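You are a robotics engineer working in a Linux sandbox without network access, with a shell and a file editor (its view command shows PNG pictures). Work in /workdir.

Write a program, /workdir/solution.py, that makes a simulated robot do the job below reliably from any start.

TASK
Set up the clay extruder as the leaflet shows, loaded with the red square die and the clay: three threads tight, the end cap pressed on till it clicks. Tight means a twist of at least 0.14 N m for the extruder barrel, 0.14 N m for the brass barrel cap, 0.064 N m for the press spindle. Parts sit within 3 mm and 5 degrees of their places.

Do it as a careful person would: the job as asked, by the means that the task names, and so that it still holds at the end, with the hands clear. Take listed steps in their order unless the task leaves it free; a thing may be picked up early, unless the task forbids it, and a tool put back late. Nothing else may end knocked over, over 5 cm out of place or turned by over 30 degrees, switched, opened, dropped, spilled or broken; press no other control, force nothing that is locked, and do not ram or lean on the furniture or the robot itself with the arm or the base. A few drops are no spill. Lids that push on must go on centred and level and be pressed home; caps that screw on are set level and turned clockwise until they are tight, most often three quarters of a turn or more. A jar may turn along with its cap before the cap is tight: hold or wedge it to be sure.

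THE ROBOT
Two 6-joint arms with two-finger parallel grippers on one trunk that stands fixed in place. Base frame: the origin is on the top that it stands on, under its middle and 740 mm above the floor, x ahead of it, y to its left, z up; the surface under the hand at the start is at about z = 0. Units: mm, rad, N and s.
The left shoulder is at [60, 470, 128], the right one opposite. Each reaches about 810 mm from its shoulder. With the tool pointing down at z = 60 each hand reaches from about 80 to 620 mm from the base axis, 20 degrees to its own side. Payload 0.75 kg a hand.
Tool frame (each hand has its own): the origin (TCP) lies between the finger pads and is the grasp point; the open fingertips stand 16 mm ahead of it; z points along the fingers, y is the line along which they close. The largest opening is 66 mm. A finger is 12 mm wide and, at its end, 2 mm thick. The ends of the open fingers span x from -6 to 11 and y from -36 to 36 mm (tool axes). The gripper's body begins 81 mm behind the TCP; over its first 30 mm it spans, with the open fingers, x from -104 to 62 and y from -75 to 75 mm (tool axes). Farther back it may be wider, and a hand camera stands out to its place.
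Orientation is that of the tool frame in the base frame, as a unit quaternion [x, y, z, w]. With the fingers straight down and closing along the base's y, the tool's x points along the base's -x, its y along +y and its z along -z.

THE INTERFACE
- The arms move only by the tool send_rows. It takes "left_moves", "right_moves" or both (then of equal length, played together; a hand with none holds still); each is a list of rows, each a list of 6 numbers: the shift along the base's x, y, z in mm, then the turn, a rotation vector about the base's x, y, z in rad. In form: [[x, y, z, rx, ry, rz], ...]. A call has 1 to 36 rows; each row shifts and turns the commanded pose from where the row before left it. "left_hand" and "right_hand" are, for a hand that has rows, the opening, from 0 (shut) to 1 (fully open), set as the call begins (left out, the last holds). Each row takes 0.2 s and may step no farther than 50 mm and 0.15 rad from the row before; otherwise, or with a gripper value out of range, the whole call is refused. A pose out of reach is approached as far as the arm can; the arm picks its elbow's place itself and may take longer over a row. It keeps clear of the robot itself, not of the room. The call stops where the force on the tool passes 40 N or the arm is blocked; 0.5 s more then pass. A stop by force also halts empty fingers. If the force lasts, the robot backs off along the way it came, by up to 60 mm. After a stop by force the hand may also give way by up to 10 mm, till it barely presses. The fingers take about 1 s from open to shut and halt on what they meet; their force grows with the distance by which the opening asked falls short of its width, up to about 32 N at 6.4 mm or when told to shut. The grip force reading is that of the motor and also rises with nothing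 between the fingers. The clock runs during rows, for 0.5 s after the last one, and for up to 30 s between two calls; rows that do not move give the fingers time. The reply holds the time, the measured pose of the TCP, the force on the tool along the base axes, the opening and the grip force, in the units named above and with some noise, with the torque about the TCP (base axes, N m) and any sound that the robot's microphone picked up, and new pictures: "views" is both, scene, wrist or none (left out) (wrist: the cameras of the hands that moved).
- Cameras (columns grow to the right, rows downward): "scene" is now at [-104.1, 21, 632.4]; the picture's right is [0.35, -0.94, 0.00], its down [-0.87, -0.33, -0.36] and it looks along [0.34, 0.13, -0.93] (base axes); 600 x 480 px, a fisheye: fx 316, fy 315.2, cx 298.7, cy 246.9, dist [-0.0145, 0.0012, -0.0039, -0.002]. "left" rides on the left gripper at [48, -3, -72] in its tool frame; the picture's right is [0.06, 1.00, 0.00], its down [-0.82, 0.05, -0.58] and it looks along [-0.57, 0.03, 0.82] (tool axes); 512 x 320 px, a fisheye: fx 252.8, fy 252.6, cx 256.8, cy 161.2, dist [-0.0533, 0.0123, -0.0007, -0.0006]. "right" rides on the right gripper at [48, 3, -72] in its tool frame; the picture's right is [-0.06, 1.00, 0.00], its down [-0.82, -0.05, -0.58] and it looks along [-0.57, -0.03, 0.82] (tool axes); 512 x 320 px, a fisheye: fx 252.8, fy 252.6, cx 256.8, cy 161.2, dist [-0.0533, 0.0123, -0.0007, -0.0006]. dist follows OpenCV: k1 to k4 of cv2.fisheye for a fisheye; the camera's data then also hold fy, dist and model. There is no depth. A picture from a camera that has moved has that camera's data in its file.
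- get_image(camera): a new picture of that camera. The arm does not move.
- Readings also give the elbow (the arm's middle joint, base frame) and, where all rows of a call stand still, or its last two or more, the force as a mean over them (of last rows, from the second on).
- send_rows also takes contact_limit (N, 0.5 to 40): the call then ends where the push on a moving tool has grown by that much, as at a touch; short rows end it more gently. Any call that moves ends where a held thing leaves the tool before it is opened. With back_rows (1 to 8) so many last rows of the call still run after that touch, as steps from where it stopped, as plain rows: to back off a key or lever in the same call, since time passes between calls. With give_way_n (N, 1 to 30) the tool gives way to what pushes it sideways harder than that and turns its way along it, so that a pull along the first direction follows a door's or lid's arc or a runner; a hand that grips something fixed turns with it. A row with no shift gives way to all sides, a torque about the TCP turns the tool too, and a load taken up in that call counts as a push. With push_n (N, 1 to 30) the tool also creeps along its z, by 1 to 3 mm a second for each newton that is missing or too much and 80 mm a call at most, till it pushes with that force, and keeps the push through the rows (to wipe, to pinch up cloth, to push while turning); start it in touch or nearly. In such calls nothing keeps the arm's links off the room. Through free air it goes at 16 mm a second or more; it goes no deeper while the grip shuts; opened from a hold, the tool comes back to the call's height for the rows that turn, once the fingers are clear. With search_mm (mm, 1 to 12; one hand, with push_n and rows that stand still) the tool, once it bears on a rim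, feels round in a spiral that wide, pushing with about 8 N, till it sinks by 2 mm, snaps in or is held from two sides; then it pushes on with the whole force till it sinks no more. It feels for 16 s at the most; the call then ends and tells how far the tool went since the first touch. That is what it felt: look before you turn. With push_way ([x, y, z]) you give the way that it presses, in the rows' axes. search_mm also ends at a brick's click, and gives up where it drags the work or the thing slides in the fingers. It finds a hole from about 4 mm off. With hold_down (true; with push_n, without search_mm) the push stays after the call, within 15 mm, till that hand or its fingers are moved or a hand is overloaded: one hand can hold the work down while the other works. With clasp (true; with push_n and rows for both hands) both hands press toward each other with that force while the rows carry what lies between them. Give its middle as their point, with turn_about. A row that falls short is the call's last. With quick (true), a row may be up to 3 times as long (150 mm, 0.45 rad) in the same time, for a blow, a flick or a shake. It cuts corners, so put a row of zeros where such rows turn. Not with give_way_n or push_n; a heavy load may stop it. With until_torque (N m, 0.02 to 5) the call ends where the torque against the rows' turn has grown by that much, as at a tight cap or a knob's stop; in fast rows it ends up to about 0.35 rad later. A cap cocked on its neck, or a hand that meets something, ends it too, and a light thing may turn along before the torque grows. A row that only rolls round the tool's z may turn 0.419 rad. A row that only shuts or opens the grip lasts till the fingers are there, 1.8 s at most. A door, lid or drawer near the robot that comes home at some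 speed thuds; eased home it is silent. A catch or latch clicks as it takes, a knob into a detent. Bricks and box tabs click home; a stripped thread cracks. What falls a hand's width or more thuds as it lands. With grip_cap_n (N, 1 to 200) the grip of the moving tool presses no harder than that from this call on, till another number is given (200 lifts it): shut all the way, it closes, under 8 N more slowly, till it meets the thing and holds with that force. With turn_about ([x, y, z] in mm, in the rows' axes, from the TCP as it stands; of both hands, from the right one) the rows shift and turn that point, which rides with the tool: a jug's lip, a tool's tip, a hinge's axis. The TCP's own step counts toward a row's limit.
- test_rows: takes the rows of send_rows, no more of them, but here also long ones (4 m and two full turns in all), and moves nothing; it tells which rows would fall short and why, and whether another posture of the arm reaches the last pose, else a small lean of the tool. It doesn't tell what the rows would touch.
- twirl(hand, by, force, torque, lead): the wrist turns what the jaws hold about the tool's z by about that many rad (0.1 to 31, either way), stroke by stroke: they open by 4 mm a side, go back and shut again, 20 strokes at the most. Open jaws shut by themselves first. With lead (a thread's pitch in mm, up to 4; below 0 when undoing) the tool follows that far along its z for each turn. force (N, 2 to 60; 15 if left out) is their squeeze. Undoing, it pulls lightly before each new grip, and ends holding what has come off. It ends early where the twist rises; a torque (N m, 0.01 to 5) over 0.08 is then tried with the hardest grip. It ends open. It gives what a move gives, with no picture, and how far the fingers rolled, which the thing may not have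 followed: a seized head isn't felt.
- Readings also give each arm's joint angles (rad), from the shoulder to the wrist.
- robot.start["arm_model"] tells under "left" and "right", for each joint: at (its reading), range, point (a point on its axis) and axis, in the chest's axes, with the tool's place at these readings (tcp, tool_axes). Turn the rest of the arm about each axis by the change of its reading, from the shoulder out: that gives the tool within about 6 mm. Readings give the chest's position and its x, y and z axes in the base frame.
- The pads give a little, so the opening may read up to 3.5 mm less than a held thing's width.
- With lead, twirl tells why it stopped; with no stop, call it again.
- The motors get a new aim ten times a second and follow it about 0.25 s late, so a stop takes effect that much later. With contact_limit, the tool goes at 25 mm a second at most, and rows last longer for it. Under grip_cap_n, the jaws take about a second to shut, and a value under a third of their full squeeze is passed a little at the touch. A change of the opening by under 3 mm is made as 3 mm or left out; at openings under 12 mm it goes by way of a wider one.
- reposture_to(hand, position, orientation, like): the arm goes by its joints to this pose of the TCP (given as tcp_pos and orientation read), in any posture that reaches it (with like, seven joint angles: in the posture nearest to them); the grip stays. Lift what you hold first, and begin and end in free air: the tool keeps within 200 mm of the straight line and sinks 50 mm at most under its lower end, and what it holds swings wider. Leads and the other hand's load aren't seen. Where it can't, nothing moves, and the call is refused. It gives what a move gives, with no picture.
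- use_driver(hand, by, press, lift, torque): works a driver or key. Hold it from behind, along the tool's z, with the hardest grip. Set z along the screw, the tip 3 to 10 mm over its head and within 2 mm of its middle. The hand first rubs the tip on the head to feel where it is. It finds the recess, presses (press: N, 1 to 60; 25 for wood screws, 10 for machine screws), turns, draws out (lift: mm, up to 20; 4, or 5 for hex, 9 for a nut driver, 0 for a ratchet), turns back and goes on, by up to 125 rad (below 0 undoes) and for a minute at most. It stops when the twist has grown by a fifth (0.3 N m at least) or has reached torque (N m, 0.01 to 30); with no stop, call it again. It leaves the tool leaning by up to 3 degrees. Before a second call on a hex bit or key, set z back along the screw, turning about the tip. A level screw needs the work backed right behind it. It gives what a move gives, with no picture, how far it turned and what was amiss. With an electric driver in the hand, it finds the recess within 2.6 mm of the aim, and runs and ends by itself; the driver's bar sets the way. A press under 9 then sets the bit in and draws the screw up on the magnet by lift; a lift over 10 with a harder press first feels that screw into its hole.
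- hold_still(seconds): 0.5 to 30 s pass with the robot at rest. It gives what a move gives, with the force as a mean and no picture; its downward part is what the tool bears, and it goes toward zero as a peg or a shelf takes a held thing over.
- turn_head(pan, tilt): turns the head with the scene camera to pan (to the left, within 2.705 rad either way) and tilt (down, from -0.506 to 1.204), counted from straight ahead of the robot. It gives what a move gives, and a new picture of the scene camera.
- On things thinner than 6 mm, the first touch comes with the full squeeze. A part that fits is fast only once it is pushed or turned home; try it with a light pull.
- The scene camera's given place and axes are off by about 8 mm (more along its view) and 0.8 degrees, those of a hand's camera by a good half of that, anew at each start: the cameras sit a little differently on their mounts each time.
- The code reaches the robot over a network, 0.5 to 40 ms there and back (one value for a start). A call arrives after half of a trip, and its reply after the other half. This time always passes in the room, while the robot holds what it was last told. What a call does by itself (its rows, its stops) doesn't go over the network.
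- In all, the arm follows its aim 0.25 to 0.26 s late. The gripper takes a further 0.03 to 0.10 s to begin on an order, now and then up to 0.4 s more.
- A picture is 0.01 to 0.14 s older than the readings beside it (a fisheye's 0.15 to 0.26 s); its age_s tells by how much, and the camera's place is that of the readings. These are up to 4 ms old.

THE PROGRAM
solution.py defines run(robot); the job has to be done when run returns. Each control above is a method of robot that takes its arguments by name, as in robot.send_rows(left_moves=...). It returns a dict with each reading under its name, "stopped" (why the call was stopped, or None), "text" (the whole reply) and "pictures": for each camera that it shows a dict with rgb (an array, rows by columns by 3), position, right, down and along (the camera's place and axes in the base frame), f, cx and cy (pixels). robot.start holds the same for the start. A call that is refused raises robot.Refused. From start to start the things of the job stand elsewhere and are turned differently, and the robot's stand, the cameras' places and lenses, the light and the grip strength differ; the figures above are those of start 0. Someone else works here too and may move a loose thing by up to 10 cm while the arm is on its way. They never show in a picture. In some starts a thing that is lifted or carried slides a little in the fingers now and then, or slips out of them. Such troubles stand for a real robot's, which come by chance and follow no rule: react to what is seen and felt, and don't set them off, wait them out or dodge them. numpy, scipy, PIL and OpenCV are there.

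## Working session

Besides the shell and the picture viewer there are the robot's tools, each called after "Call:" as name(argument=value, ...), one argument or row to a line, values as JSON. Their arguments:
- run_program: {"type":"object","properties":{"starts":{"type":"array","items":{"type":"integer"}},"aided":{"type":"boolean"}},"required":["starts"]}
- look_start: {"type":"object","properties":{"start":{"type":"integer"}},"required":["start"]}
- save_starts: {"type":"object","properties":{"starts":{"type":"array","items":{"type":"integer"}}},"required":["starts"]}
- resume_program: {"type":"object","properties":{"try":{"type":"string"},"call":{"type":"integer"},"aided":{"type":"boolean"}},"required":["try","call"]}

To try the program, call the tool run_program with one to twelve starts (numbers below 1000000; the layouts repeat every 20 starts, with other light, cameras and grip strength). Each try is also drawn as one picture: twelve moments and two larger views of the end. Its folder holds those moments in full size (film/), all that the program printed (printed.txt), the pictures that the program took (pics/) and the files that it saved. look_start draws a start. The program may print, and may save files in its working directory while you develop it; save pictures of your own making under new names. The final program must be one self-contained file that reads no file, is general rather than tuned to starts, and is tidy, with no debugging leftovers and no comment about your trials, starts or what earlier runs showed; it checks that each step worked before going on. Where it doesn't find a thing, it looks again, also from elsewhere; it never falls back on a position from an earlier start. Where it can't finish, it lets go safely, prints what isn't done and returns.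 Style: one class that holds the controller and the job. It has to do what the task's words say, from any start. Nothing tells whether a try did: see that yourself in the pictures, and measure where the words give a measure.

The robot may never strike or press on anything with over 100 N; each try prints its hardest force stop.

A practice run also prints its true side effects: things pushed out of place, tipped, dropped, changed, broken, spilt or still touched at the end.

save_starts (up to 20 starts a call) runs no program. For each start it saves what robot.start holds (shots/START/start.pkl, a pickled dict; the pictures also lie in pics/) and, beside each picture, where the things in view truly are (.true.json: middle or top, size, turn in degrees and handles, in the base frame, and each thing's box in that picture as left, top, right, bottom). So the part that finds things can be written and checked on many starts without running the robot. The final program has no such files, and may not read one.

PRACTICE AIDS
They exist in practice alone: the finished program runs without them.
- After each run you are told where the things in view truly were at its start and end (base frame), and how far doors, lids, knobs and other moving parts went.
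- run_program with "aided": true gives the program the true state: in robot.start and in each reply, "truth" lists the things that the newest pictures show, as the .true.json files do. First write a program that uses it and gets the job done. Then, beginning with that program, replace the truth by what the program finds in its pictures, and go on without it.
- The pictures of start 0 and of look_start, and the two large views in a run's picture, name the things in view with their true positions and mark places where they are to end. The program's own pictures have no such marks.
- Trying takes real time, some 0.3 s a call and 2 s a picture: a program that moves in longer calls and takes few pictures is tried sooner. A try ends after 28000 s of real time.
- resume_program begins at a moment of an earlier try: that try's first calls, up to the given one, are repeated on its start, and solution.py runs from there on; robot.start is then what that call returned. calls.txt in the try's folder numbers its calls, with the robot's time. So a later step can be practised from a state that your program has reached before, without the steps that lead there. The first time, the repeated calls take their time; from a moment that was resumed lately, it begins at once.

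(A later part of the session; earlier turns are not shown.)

```bash
cd /workdir/work && cat src/70_handling.py
```

```text
    # -------- choosing grasps

    def pick_costs(self, arm, name, tools, opening):
        """What it costs to come down to each tool pose and to lift the part from there."""
        joints = np.array([self.postures(arm, backed(tools, share * (headroom(name) + 15))) for share in (0, 0.5, 1)])
        costs = awkwardness(joints).max(0)
        for posture in arm.shunned:
            costs += 12 * np.exp(-(norm(joints[0] - posture, axis=1) / 0.25) ** 2)
        fine = np.isfinite(costs)
        if fine.any():
            obstacles = self.obstacles(arm, (name,))
            gaps = np.min([self.clearance(arm, some[fine], opening, obstacles) for some in joints], 0)
            costs[fine] += np.where(gaps > 1, 0.04 * np.maximum(12 - gaps, 0) ** 2, np.inf)
        return costs

    def seat_yaws(self, name):
        """The turns that a part may have on the extruder."""
        if name == 'wheel' and 'spindle' in self.fitted:
            return yaw_of(self.fitted['spindle']) + TURN / 12 + np.arange(6) * TURN / 6
        return np.linspace(0, TURN, {'tray': 2, 'die': 4}.get(name, 72), endpoint=False)

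    def nearest_yaw(self, name, yaw):
        return yaw + min(wrap(self.seat_yaws(name) - yaw), key=abs)

    def seat_costs(self, arm, name, grasp, yaws):
        """What it costs to fit a part that is held so, for each turn of the part."""
        joints = np.array([self.postures(arm, self.stand @ where(name, yaws) @ grasp) for where in (resting, entering)])
        costs = awkwardness(joints).max(0)
        fine = np.isfinite(costs)
        if fine.any():
            obstacles = self.obstacles(arm, (name,) if name == 'tray' else (name, 'stand'))
            gaps = np.min([self.clearance(arm, some[fine], STEPS[name].width + 10, obstacles) for some in joints], 0)
            costs[fine] += np.where(gaps > 2, 0.02 * np.maximum(12 - gaps, 0) ** 2, np.inf)
        return costs

    def fitting_costs(self, arm, name, tilt, azimuths):
        """What it costs to fit a part that is gripped from each azimuth; a thread needs room to turn."""
        costs = self.seat_costs(arm, name, grasp_of(STEPS[name], 0, tilt), np.linspace(0, TURN, 72, endpoint=False))
        turned = np.round((azimuths[:, None] + self.seat_yaws(name)) / TURN * 72).astype(int) % 72
        return costs[turned].min(1) + (25 / max(np.isfinite(costs).sum() - 8, 0.01) if STEPS[name].pitch else 0)

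    def spots(self, arm, name, lean):
        """Poses (spots by turns) at which a part can be set aside, clear of everything, and what they cost."""
        turns = pose(turn=about(2, ASIDE_TURNS)) @ tipped(name, lean)
        size = breadth(name) + KINDS[name].height / 2 * np.sin(lean)
        if name in BYSTANDERS:
            return self.first_places[name] @ turns[None], 20 * abs(wrap(ASIDE_TURNS))
        if name == 'spindle' and not lean:
            return raised(self.places['block'] @ turns[None], SPINDLE_IN_BLOCK), 0
        points = lattice(np.arange(120, 460, 20), span(400, 20), [0])
        extruder = [tube(85, 0, 250)] + TRAY_LANE * ('tray' not in self.fitted)
        spare = room(self.obstacles(arm, (name,)) + [(extruder, self.stand)], points + 4 * UP) - size
        crowding = 0.002 * np.maximum(55 - spare, 0) ** 2 + 100 * (spare < 12)
        order, chosen = crowding + abs(points[:, 1]) / 150, []
        for _ in range(16):
            chosen.append(order.argmin())
            order[norm(points - points[chosen[-1]], axis=1) < 45] = np.inf
        return pose(points[chosen])[:, None] @ turns, crowding[chosen, None]

    def aside_costs(self, arm, name, spots, grasp, width):
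        """What it costs to set a part that is held so at each of the poses that spots gives."""
        places, crowding = spots
        costs = self.pick_costs(arm, name, places.reshape(-1, 4, 4) @ grasp, min(width + 14, FULL_OPENING))
        return costs.reshape(len(places), -1) + crowding

    def standing_grasps(self, arm, name, to_fit):
        """The width of a standing part, its grasps and what they cost, if asked with the cost of fitting it."""
        step = STEPS[name]
        azimuths = np.linspace(0, TURN, step.ways or 24, endpoint=False)
        holds = lattice(TILTS, [0] if to_fit else np.unique(step.behind * np.arange(3)))
        costs = np.repeat(tilt_cost(holds[:, 0]) + holds[:, 1] / 100, len(azimuths))
        if to_fit:
            costs += np.concatenate([self.fitting_costs(arm, name, tilt, azimuths) for tilt in TILTS])
        return step.width, np.concatenate([grasp_of(step, azimuths, tilt, ahead) for tilt, ahead in holds]), costs

    def righting_grasps(self, arm, name, tip, lean):
        """The width of a fallen part, grasps from either end and what it costs to turn it to a lean with each."""
        (height, width), spots = FALLS[name].holds[0], self.spots(arm, name, lean)
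        azimuths, tilts = lattice((0, np.pi), RIGHTING_TILTS).T
        grasps = lying_grasps(name, tip, height, azimuths, tilts)
        later = [self.aside_costs(arm, name, spots, grasp, width).min()
                 + (np.pi - tip_of(tipped(name, lean) @ grasp)) ** 2 for grasp in grasps]
        return width, grasps, tilts ** 2 + later

    def plans(self, name, arms, places, to_fit=True):
        """Yields the best way to pick a part at each of some poses that are all tipped alike.

        If it has fallen, the plan tells at what lean it is to be let go again.
        """
        tip = lying_tip(name, places[0])
        if not tip:
            lean, options = None, [(arm, *self.standing_grasps(arm, name, to_fit)) for arm in arms]
        elif to_fit:
            lean = FALLS[name].leans[tip]
            options = [(arm, *self.righting_grasps(arm, name, tip, lean)) for arm in arms]
        else:
            lean, options = tip, [(arm, *some) for arm in arms for some in shifting_grasps(name, tip)]
        for where in places:
            best = Record(cost=100.0, arm=None, lean=lean, over=45 if tip else headroom(name))
            for arm, width, grasps, later in options:
                grasps, later = grasps[later < best.cost], later[later < best.cost]
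                later = later + 0.05 * abs(self.postures(arm, where @ grasps) - self.posture(arm))[:, 5]
                for spare, extra in ((18, 0), (9, 0.6), (5, 6)):
                    opening = min(width + spare, FULL_OPENING)
                    costs = self.pick_costs(arm, name, where @ grasps, opening) + later + extra
                    if (costs < best.cost).any():
                        best.arm, best.width, best.grasp = arm, width, grasps[costs.argmin()]
                        best.cost, best.opening = costs.min(), opening
            yield best

    def plan(self, name, arms, to_fit=True):
        return next(self.plans(name, arms, [self.places[name]], to_fit))

    def handiest(self, name, where):
        """A round part that stands on its head may be taken to have any turn: the one at which it is best gripped."""
        places = where @ pose(turn=about(2, ASIDE_TURNS[:12]))
        return places[np.argmin([plan.cost for plan in self.plans(name, self.arms, places)])]

    def choose(self, name, arms, to_fit):
        """The best plan that the robot's own body allows."""
        for _ in range(20):
            plan = self.plan(name, arms, to_fit)
            if plan.arm is None:
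                break
            arm, tool = plan.arm, self.places[name] @ plan.grasp
            above, plan.posture = self.postures(arm, np.array([backed(tool, plan.over + 15), backed(tool, -2)]))
            self.park(self.other(arm))
            if not self.falls_short(arm, [*self.leg(arm, self.posture(arm), above, 80), plan.posture]):
                return plan
            arm.shunned.append(plan.posture)
        if name in self.upset and len(arms) > 1:
            self.forget(name)
        raise RuntimeError(f'the {name} cannot be gripped where it stands')

    # -------- picking and carrying

    def hover(self, arm, tool, highest, lowest):
        """Goes over a tool pose, as high between two heights as the arm reaches."""
        stops = self.postures(arm, np.array([backed(tool, height) for height in np.linspace(highest, lowest, 6)]))
        gaps = self.clearance(arm, stops, self.opening(arm), self.obstacles(arm), self.load(arm))
        fine = within_range(stops) & (gaps > min(gaps[-1], 10) - 1)
        self.travel(arm, stops[fine.argmax() if fine.any() else -1])

    def examine(self, arm, name, doubt):
        """Measures by the hand's camera where a part is."""
        view, mounted = self.hand_view(arm), self.mounted(name)
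        subject = 'block' if name == 'spindle' and self.spindle_in_block else name
        self.sight_stand(view)
        doubt = on_extruder(name) if mounted else on_table(subject, self.places[subject], doubt)
        if not self.measure(view, subject, doubt):
            if not mounted:
                self.forget(subject)
            raise RuntimeError(f'the {name} is not where it was')
        if not mounted:
            self.put(subject, self.places[subject])
        if subject != name and not self.measure(view, name, IN_BLOCK):
            self.spindle_in_block = False
            self.forget(name)
            raise RuntimeError('the spindle is not in its block')

    def close_on(self, arm, name, width):
        self.set_fingers(arm, 0, grip_cap_n=STEPS[name].force)
        if not -5 < self.opening(arm) - width < 3:
            raise RuntimeError(f'the fingers did not close on the {name}')

    def take(self, name, to_fit):
        """Grips a part, choosing the grasp anew as the part is measured ever better. Gives the arm."""
        plan = self.choose(name, self.arms, to_fit)
        arm = plan.arm
        try:
            for height, doubt in ((55 if plan.lean is None else 5, 8), (0, 3)):
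                self.set_fingers(arm, FULL_OPENING if height else plan.opening)
                self.hover(arm, self.places[name] @ plan.grasp, plan.over + height, plan.over)
                self.examine(arm, name, doubt)
                plan = self.choose(name, [arm], to_fit)
            tool = self.places[name] @ plan.grasp
            self.set_fingers(arm, plan.opening)
            if norm(row_between(tool, self.tool(arm))[3:]) > 0.15:
                self.hover(arm, tool, plan.over, plan.over)
            self.settle(arm, backed(tool, plan.over), tolerance=1.2)
            self.glide(arm, self.line(arm, backed(tool, 1.5), 6))
            self.settle(arm, tool, tolerance=1.2 if plan.lean is None else 2)
            self.close_on(arm, name, plan.width)
        except RuntimeError:
            arm.shunned.append(plan.posture)
            raise
        uncentred = untwist(inv(self.tool(arm)) @ tool) * (1, 0, 1, 0, 1, 1)
        arm.held, arm.grip, arm.width, arm.lean = name, twist(uncentred) @ inv(plan.grasp), plan.width, plan.lean
        del self.places[name]
        self.upset -= {name} if plan.lean is None else set()
        self.spindle_in_block &= name != 'spindle'
        return arm

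    def pick(self, name, to_fit):
        arm = self.take(name, to_fit)
        self.rise(arm, 45 if name == 'spindle' else 25, 6)
        return arm

    def check_grip(self, arm):
        """Measures how the part lies in the fingers. Gives the picture, with the part masked.

        A part can slide the way it falls and pivot between the pads. Its apparent size tells little, so the fit
        may also shift it along the line of sight, and that shift is dropped.
        """
        view, thing = self.hand_view(arm), KINDS[arm.held]
        fall, sight, middle = -self.tool(arm)[2, :3], PINCH - arm.mount[:3, 3], pose(PINCH)
        blockers = [(self.stack(), inv(view.camera(arm.state)) @ self.stand)]

        def held(state):
            return pose(state[6] * fall) @ middle @ twist(state) @ inv(middle) @ arm.grip

        def place(state):
            return inv(arm.mount) @ pose(state[7] * sight) @ held(state)

        def guess(doubt, reaches):
            return fit(view, thing.solids, place, np.zeros(8), np.diag(doubt) ** 2, reaches, blockers)

        same = guess([0.2, 0.5, 0.2, 0.006, 0.006, 0.015, 0.2, 0.015], (3, 2, 2))
        slid = guess([0.3, 0.6, 0.3, 0.02, 0.13, 0.04, 4, 0.015], (6, 4, 3, 2, 2))
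        result = slid if slid.merit > same.merit + 0.04 else same
        if result.found < 0.5:
            knocked = guess([3, 1, 3, 0.03, 0.25, 0.06, 4, 0.015], (6, 4, 3, 2, 2))
            result = knocked if knocked.merit > result.merit + 0.1 else result
        if result.found > 0.35:
            arm.grip = held(result.state)
        elif arm.held not in self.upset:
            self.upset.add(arm.held)
            raise RuntimeError(f'the {arm.held} is not seen in the fingers')
        view.mask |= grown(silhouette(view, place(result.state), thing.solids), 3)
        return view

    def carry(self, arm, goal):
        """Carries the held part to a pose in the stand's axes, correcting by the hand's camera on the way down."""
        goal = self.stand @ goal
        self.hover(arm, goal @ inv(arm.grip), 30, 0)
        self.sight_stand(self.check_grip(arm))
        self.glide(arm, self.line(arm, raised(goal, 1.5) @ inv(arm.grip), 6))
        for _ in range(2):
            self.sight_stand(self.check_grip(arm))
            self.settle(arm, goal @ inv(arm.grip), arm.grip[:3, 3], 1.5)

    def bring(self, arm):
        """Carries the held part to where its fitting begins. Gives its turn there, or None if the hand can't fit it."""
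        name = arm.held
        self.check_grip(arm)
        yaws = self.seat_yaws(name)
        costs = self.seat_costs(arm, name, inv(arm.grip), yaws)
        if STEPS[name].pitch:
            strokes = self.strokes(arm, name, resting(name) @ inv(arm.grip), yaws)
            costs += 2 * abs(strokes - 0.75 * strokes.max())
        if not np.isfinite(costs.min()):
            return None
        self.carry(arm, entering(name, yaws[costs.argmin()]))
        return yaws[costs.argmin()]

    def let_go(self, arm, where):
        """Opens the fingers on a part that has been set at a pose in the stand's axes, and lifts the hand off it."""
        name = arm.held
        self.relax(arm)
        self.set_fingers(arm, max(self.opening(arm), arm.width) + 14)
        arm.held, self.places[name] = None, self.stand @ where
        self.rise(arm, headroom(name) + 15)

    def free_spot(self, arm):
        """Where to set the held part aside: well clear of everything, and so that a hand can go on with it."""
        name, (places, crowding) = arm.held, self.spots(arm, arm.held, arm.lean or 0)
        alike_turns = len(ASIDE_TURNS) if upright(settled(name, places[0, 0])) else 3
        for _ in range(4):
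            costs = self.aside_costs(arm, name, (places, crowding), inv(arm.grip), self.opening(arm))
            costs = costs.reshape(-1, alike_turns)
            fine = costs.min(1) < 100
            if fine.any():
                break
            places = raised(places, 4)
        else:
            raise RuntimeError(f'there is no free place for the {name}')
        places = places.reshape(-1, alike_turns, 4, 4)[fine, costs[fine].argmin(1)]
        plans = self.plans(name, self.arms, [settled(name, place) for place in places])
        return places[np.argmin(costs[fine].min(1) + [min(plan.cost, 20) for plan in plans])]

    def set_aside(self, arm):
        """Sets the held part on a free spot of the table, or the spindle back into its block."""
        name, goal = arm.held, inv(self.stand) @ self.free_spot(arm)
        rims = [BLOCK.high] * (name == 'spindle' and not arm.lean)
        self.carry(arm, raised(goal, rims[0] - goal[2, 3] + 10 if rims else 10))
        if rims:
            if not self.measure(self.check_grip(arm), 'block', on_table('block', self.places['block'], 4)):
                raise RuntimeError('the block is not where it was')
            goal[:2, 3] = (inv(self.stand) @ self.places['block'])[:2, 3]
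        if not self.lower(arm, goal, rims) and self.held_at(arm)[2, 3] > goal[2, 3] + 12:
            raise RuntimeError(f'the {name} does not go down')
        self.spindle_in_block |= bool(rims)
        self.let_go(arm, goal if rims else settled(name, goal))
```

```bash
cd /workdir/work && cat src/90_job.py src/20_things.py
```

```text
    # -------- the job

    def free_hand(self, arm, keep):
        """After a setback: leaves a part that is in, opens an empty hand, and keeps a held part or sets it aside."""
        name = arm.held
        self.relax(arm)
        if name is not None:
            at, seat = self.held_at(arm), resting(name)
            if name in self.wound or (self.is_down(arm, seat) and not STEPS[name].pitch):
                return self.let_go(arm, standing(*seat[:2, 3], at[2, 3], yaw_of(at)))
            if self.opening(arm) > arm.width - 6:
                self.withdraw(arm)
                return None if keep else self.set_aside(arm)
            self.upset.add(name)
            self.moved.discard(name)
            self.dropped.add(name)
            if norm(at[:2, 3]) < 60:
                self.suppose_on_extruder(name, yaw_of(at))
            elif name == 'spindle':
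                self.spindle_in_block = True
        arm.held = None
        self.set_fingers(arm, self.opening(arm) + 10)

    def put_down(self, arm):
        """Lowers a part that is still held straight onto what is under it, and lets go."""
        if arm.held is not None:
            path = self.postures(arm, pose(np.outer(-np.arange(0, 300, 3), UP)) @ self.tool(arm))
            gaps = self.clearance(arm, path, self.opening(arm), self.obstacles(arm), self.load(arm))
            self.follow(arm, path[np.cumprod(within_range(path) & (gaps > 0)) > 0])
            self.let_go(arm, self.held_at(arm))

    def withdraw(self, arm):
        """Takes a held part back out of the extruder."""
        at, entry = self.held_at(arm), entering(arm.held)
        if norm(at[:2, 3]) < 100 and at[2, 3] < entry[2, 3] + 5 * (arm.held == 'tray'):
            self.glide(arm, self.line(arm, self.stand @ pose((entry - at)[:3, 3]) @ at @ inv(arm.grip), 4))

    def take_stock(self, keep):
        """Frees the hands and finds out how everything stands."""
        for arm in self.arms:
            self.free_hand(arm, keep)
        if any(arm.held for arm in self.arms):
            return
        for arm in self.arms:
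            self.park(arm)
        self.survey()
        for arm in self.arms:
            if not arm.calibrated:
                self.calibrate(arm)
        self.search()
        for name in [name for name in ORDER if self.mounted(name)]:
            self.inspect(self.nearest_arm(), name)

    def nearest_arm(self):
        return min(self.arms, key=lambda arm: norm(arm.shoulder - self.stand[:3, 3]))

    def in_the_way(self, name):
        """A part to set aside first: one in the tray's lane, or this one if no hand can fit it from where it is."""
        if name == 'tray':
            for other in ORDER:
                if other in self.places and other not in ('tray', 'spindle'):
                    if room([(TRAY_LANE, self.stand)], self.places[other][:3, 3] + UP) < breadth(other):
                        return other
        limit = 100 if name in self.moved or name not in self.loose() else 5 if upright(self.places[name]) else 8
        return name if self.plan(name, self.arms).cost >= limit else None

    def deliver(self, arm):
        """Fits the held part, or sets it aside if the hand cannot fit it as it holds it."""
        yaw = None if arm.held in self.upset else self.bring(arm)
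        if yaw is None:
            self.set_aside(arm)
        else:
            self.install(arm, yaw)

    def advance(self, name):
        """Does what comes next for a part."""
        arm = next((arm for arm in self.arms if arm.held == name), None)
        if arm is not None:
            self.deliver(arm)
        elif name not in self.places:
            self.suppose_on_extruder(name)
            self.inspect(self.nearest_arm(), name)
        elif self.mounted(name):
            arm = self.take(name, False)
            self.install(arm, self.nearest_yaw(name, yaw_of(self.held_at(arm))))
        else:
            if name in self.upset and name in self.loose():
                self.identify(name)
            other = self.in_the_way(name)
            arm = self.pick(other or name, not other)
            if other:
                self.set_aside(arm)
                self.moved.add(other)
            else:
                self.deliver(arm)

    def fit_part(self, name):
        """Tells whether the part got fitted. After each setback stock is taken anew."""
        for attempt in range(14):
            try:
                if not self.informed:
                    self.take_stock(keep=attempt % 3 != 2 and name in [arm.held for arm in self.arms])
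                    self.informed = True
                if name not in self.fitted:
                    self.advance(name)
            except self.setbacks as setback:
                self.setback(setback)
                self.informed = False
            if name in self.fitted:
                return True
        return False

    def tidy(self):
        """Puts back the other dies if a falling part has pushed them away."""
        self.take_stock(keep=False)
        for name in BYSTANDERS:
            if name in self.places and 35 < norm((self.places[name] - self.first_places[name])[:2, 3]) < 250:
                self.set_aside(self.pick(name, False))

    def persist(self, action):
        for _ in range(3):
            try:
                return action()
            except self.setbacks as setback:
                self.setback(setback)

    def setback(self, setback):
        print(f'Setback: {setback}.')

    def run(self):
        done = all(self.fit_part(name) for name in ORDER)
        if self.dropped:
            self.persist(self.tidy)
        for arm in self.arms:
            self.persist(lambda: self.free_hand(arm, keep=False))
            self.persist(lambda: self.put_down(arm))
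            self.persist(lambda: self.park(arm))
        print('The extruder is set up.' if done else
              'Not done: ' + ', '.join(name for name in ORDER if name not in self.fitted) + '.')


def run(robot):
    ExtruderJob(robot).run()
# ---------------------------------------------------------------- the things

def kind(solids, patch, colour, spread, folds=0):
    """A thing as it stands on the table.

    patch is the solid that shows its colour: brightness, red and blue as logarithms against the table.
    folds is its rotational symmetry (0: round).
    """
    yaws = [0.0] if patch.kind == 'tube' else span(min(np.pi / folds, TURN / 4), TURN / 36)
    return Record(solids=solids, patch=[patch], colour=colour, spread=spread, folds=folds, rest=pose(),
                  height=max(solid.high for solid in solids), level=0.3 * patch.low + 0.7 * patch.high,
                  yaws=yaws, flips=[0.0], fallen=False)


STAND = ([box(-110.2, 59.2, -61.6, 61.6, 0, 8), box(-25.4, 23.8, 27.5, 37.7, 8, 50),
          box(-25.4, 23.8, -37.7, -27.5, 8, 50), box(35, 42.6, -25.8, 25.8, 8, 21),
          tube(41, 50, 60, 12.8), tube(22.8, 60, 68, 18.7)]
         + [prism(ngon(6, 6, TURN / 12, middle), 8, 11.8) for middle in lattice((-96.1, 46.2), (-49.2, 49.2))])
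TRAY = [prism(rounded(65, 25, 5), 0, 18, sharp=False), mark(rounded(62.5, 22.5, 3), 18)]
DIE = tube(17.75, 0, 18)
WHEEL = [prism(ngon(16, np.tile([25.7, 28.8], 8)), 0, 14, sharp=False), mark(ngon(6, 6.05, TURN / 4), 14)]
SPINDLE = [tube(5, 1.5, 50.1), tube(10.7, 50.1, 65.4), prism(ngon(6, 5.6), 65.4, 79.8), tube(3.4, 79.8, 88.6)]
BLOCK = box(-30, 30, -30, 30, 0, 32)
SPINDLE_IN_BLOCK = 6.0
IN_BLOCK = (0.4, 0.4, 0.2, 0.03, 0.03, 0.1)
LEAFLET_LEAN = np.arctan2(145, 265)
LEAFLET_FACE = pose((-86, 0, 0), about(1, LEAFLET_LEAN - TURN / 4))
LEAFLET_SHEET = box(0, 302, -210, 210, -1, 0)
LEAFLET_GROUND = [box(-95, 600, -225, 225, -1, 300)]

KINDS = {
    'stand': kind(STAND, STAND[0], (-0.36, -0.44, -0.02), (0.3, 0.16, 0.12), folds=1),
    'tray': kind(TRAY, TRAY[0], (0.4, -0.05, 0.11), (0.16, 0.07, 0.08), folds=2),
    'block': kind([BLOCK], BLOCK, (0.1, 0.13, -0.19), (0.25, 0.06, 0.08), folds=4),
    'cap': kind([tube(28.8, 1, 14.9), tube(15.85, 14.9, 36, 6.4), mark(ngon(36, 24.3), 1)], tube(28, 0, 15),
                (-0.35, 0.17, -0.62), (0.3, 0.09, 0.17)),
    'wheel': kind(WHEEL, tube(27, 0, 14), (-0.72, -0.05, 0.14), (0.22, 0.07, 0.09), folds=2),
    'barrel': kind([tube(27.7, 1, 11, 23), tube(23.15, 11, 88, 18.2)], tube(17.5, 88, 88),
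                   (-0.72, -0.04, 0.11), (0.3, 0.07, 0.09)),
    'clay': kind(bevelled(17.6, 50, 2), tube(17.5, 0, 49), (-0.15, 0.37, -0.09), (0.25, 0.08, 0.07)),
    'die': kind(bevelled(18, 18, 1) + [mark(ngon(4, 9.2), 18)], DIE, (-0.17, 0.65, 0.04), (0.27, 0.16, 0.07), folds=4),
    'round die': kind([DIE], DIE, (-0.15, -0.28, 0.45), (0.27, 0.11, 0.14)),
    'triangle die': kind([DIE], DIE, (0.0, 0.1, -0.58), (0.25, 0.07, 0.16)),
    'piston': kind(bevelled(18.1, 12.2, 1) + bevelled(7, 32.2, 1.5, 10.7), tube(18.1, 0, 12),
                   (0.36, -0.05, 0.11), (0.2, 0.07, 0.08)),
    'end cap': kind([tube(10, 1, 13.5), mark(ngon(20, 8), 15.5), mark(ngon(12, 3.6), 1)], tube(10, 0, 14),
                    (-0.11, 0.51, -0.17), (0.25, 0.11, 0.07)),
    'spindle': kind(SPINDLE, SPINDLE[1], (-0.2, -0.04, 0.1), (0.35, 0.06, 0.07), folds=6),
}


def fall_of(leans, *holds):
    """How a part may lie once it has fallen, and how it is turned back.

    leans gives for each angle (degrees) by which it may lie tipped the angle at which the hand lets it go again.
    holds are heights on its axis where it can be gripped, each with its width there; it is turned by the first.
    """
    return Record(leans={np.radians(tip): np.radians(lean) for tip, lean in leans.items()}, holds=holds)


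FALLS = {
    'die': fall_of({90: 40}, (9, 36)),
    'barrel': fall_of({93.3: 17, 180: 105}, (52, 46.3), (26, 46.3), (76, 46.3)),
    'clay': fall_of({90: 14}, (33, 35), (14, 35)),
    'piston': fall_of({120: 46, 90: 30}, (6, 36.2)),
    'cap': fall_of({121: 48, 180: 125}, (8, 57.6), (26, 31.7)),
    'spindle': fall_of({84: 0, 0: 0}, (58, 21.4), (32, 10)),
    'end cap': fall_of({90: 33, 180: 115}, (7.5, 20)),
}
GLEAM, GLEAM_SPREAD = (0.1, -0.08, 0.16), (1.0, 0.07, 0.055)


def tipped(name, tip):
    """A part's pose when it is tipped so far and touches the table, with its middle over the origin."""
    turned = pose(turn=about(1, tip)) @ standing(z=-KINDS[name].height / 2)
    return raised(turned, -apply(turned, outline(KINDS[name].solids, UP, 2)[0])[:, 2].min()) if tip else pose()


def lying_tip(name, where):
    """Of the angles by which a part may be tipped on the table, the one that is nearest to a pose."""
    return 0.0 if upright(where) else min(FALLS[name].leans, key=lambda tip: abs(tip - tip_of(where)) + (tip == 0))


def perched(name, where):
    """Tells whether a thing in this pose would need more than the table to rest on."""
    tip = lying_tip(name, where)
    return abs(tip - tip_of(where)) > 0.06 or where[2, 3] > tipped(name, tip)[2, 3] + 3


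def settled(name, where):
    """The pose into which a part rocks when it is let go on the table at a lean."""
    tips = [tip for tip in FALLS[name].leans if tip < tip_of(where) + 0.1] if name in FALLS else []
    after = standing(yaw=yaw_of(where)) @ tipped(name, max(tips, default=0))
    pivot = min(outline(KINDS[name].solids, UP, 2)[0], key=lambda point: where[2, :3] @ point)
    return pose((apply(where, pivot) - apply(after, pivot)) * (1, 1, 0)) @ after


def variants(name, upset):
    """The kinds of thing that a part may be on the table. Steel that has fallen mirrors the table but for a gleam."""
    if name != 'spindle':
        yield KINDS[name]
    for tip in FALLS[name].leans if upset and name in FALLS else ():
        thing = Record(**{**vars(KINDS[name]), 'patch': KINDS[name].solids, 'rest': tipped(name, tip), 'fallen': True})
        thing.level = apply(thing.rest, thing.height / 2 * UP)[2]
        if 0 < tip < 3:
            thing.yaws, thing.flips = span(TURN / 4, TURN / 36), [0.0, np.pi]
        if name in ('barrel', 'spindle'):
            thing.patch, thing.colour, thing.spread = [tube(breadth(name) / 2, 0, thing.height)], GLEAM, GLEAM_SPREAD
        yield thing


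def on_table(name, where, doubt):
    """How doubtful the pose of a loose thing is that is within about so many mm of a pose."""
    yaw = 0.25 if name == 'wheel' else 0.1 if KINDS[name].folds or not upright(where) else 1e-4
    if perched(name, where):
        return doubt, doubt, 3, 0.002 + 0.08 * where[2, 2] ** 2, 0.08, yaw
    return (doubt, doubt, 0.2, 0.002, 0.002, yaw) if upright(where) else (doubt, doubt, 0.4, 0.002, 0.01, yaw)


def on_extruder(name):
    """How doubtful the pose of a part is that has been set on the extruder."""
    if name == 'tray':
        return 4, 2, 0.3, 0.005, 0.005, 0.04
    return 0.5, 0.5, {'die': 3, 'wheel': 6}.get(name, 0.7), 0.015, 0.015, 0.1 if KINDS[name].folds else 1e-4


def breadth(name):
    """How far a thing reaches from its axis."""
    return norm(outline(KINDS[name].solids, UP, 16)[0][:, :2], axis=1).max()


def step_of(tips, width, force, rims, rest, seat, ways=0, behind=0.0, pitch=0.0, twist_needed=0.0):
    """How a part is gripped and fitted.

    tips: height of the fingertips above its foot; ways: the number of ways round to grip it (0: any);
    behind: how far behind its middle it is gripped. The heights of its foot on the extruder: rims, where it
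    can bear on an edge on its way down; rest, where the hand sets it down; seat, where it ends.
    """
    return Record(tips=tips, width=width, force=force, rims=rims, rest=rest, seat=seat, ways=ways, behind=behind,
                  pitch=pitch, twist_needed=twist_needed)


STEPS = {
    'tray': step_of(10.5, 50, 28, [8], 8, 8, ways=2, behind=32),
    'die': step_of(9, 36, 32, [68], 61, 60),
    'barrel': step_of(60, 46.3, 32, [68], 66, 60, pitch=2, twist_needed=0.14),
    'clay': step_of(36, 35, 5, [148], 114, 78),
    'piston': step_of(15, 14, 32, [148], 133, 128),
    'cap': step_of(19, 31.7, 32, [148], 145, 139, pitch=2, twist_needed=0.14),
    'spindle': step_of(51, 21.4, 32, [175], 174, 162, pitch=3, twist_needed=0.064),
    'wheel': step_of(3.5, 56, 28, [251, 242], 228, 228, ways=8),
    'end cap': step_of(4.2, 20, 28, [251], 244.5, 242.5),
}
ORDER = tuple(STEPS)
BYSTANDERS = ('round die', 'triangle die')
STEPS.update(dict.fromkeys(BYSTANDERS, STEPS['die']))
TILTS = (0.0, 0.13, 0.26, 0.39, 0.52, -0.26, -0.45)
RIGHTING_TILTS = (-0.55, -0.38, -0.2, 0.0, 0.3, 0.55, 0.75, 0.95)
ASIDE_TURNS = np.linspace(0, TURN, 24, endpoint=False)
TRAY_SEAT, TRAY_SLIDE = -30.3, 84.0
TRAY_LANE = [box(-195, -100, -42, 42, 0, 100)]
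TABLE = [box(-2000, 2000, -2000, 2000, -100, 0)]
BEYOND_WORK_AREA = [box(-900, 900, -900, -630, 0, 900), box(440, 900, -900, 900, 0, 900),
                    box(320, 440, -900, 900, 0, 120)]
TABLE_POINTS = lattice(np.arange(40, 480, 8), np.arange(-440, 440, 8), [0])
EXACT = (0.15, 0.15, 0.15, 0.001, 0.001, 0.001)
FASTENED = ('barrel', 'cap', 'spindle', 'end cap')
FREE_TWIST = 0.06
PECKS = np.vstack([np.zeros((2, 3)), np.c_[ngon(5, 1.8)[[0, 2, 4, 1, 3]], np.zeros(5)]])


def resting(name, yaw=0.0):
    """Where the hand sets a part down, in the stand's axes, for one turn or many."""
    return pose((TRAY_SEAT * (name == 'tray'), 0, STEPS[name].rest), about(2, yaw))


def entering(name, yaw=0.0):
    """Where a part's fitting begins."""
    return pose(((TRAY_SEAT - TRAY_SLIDE) * (name == 'tray'), 0, STEPS[name].rims[0] + 6), about(2, yaw))


def lying_grasps(name, tip, height, azimuths, tilts, above=0.0):
    """Tool poses in a fallen part's axes that grip it at a height of its axis, or so far above that."""
    lying = tipped(name, tip)
    pinches = pose(apply(lying, height * UP) + above * UP, pointing(azimuths, tilts))
    return inv(lying) @ pinches @ pose(-PINCH - 2.5 * UP)


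def shifting_grasps(name, tip):
    """Yields widths, grasps and their costs for taking a fallen part away from what it lies against.

    The hand may lean to either side, and it may grip a short roll by its ends.
    """
    azimuths, tilts, rolls = lattice((0, np.pi), span(0.5, 0.25), span(0.6, 0.2)).T
    for height, width in FALLS[name].holds:
        grasps = pose(turn=about(2, rolls)) @ lying_grasps(name, tip, height, azimuths, tilts)
        yield width, grasps, tilts ** 2 + 4 * rolls ** 2
    if name in ('die', 'clay', 'end cap') and tip < 2:
        length, (azimuths, tilts) = KINDS[name].height, lattice((-TURN / 4, TURN / 4), span(0.8, 0.2)).T
        yield length, lying_grasps(name, tip, length / 2, azimuths, tilts, breadth(name) - 9), 1 + tilts ** 2


def headroom(name):
    """How far over its grasp the hand clears a part."""
    return KINDS[name].height - STEPS[name].tips + 10
```

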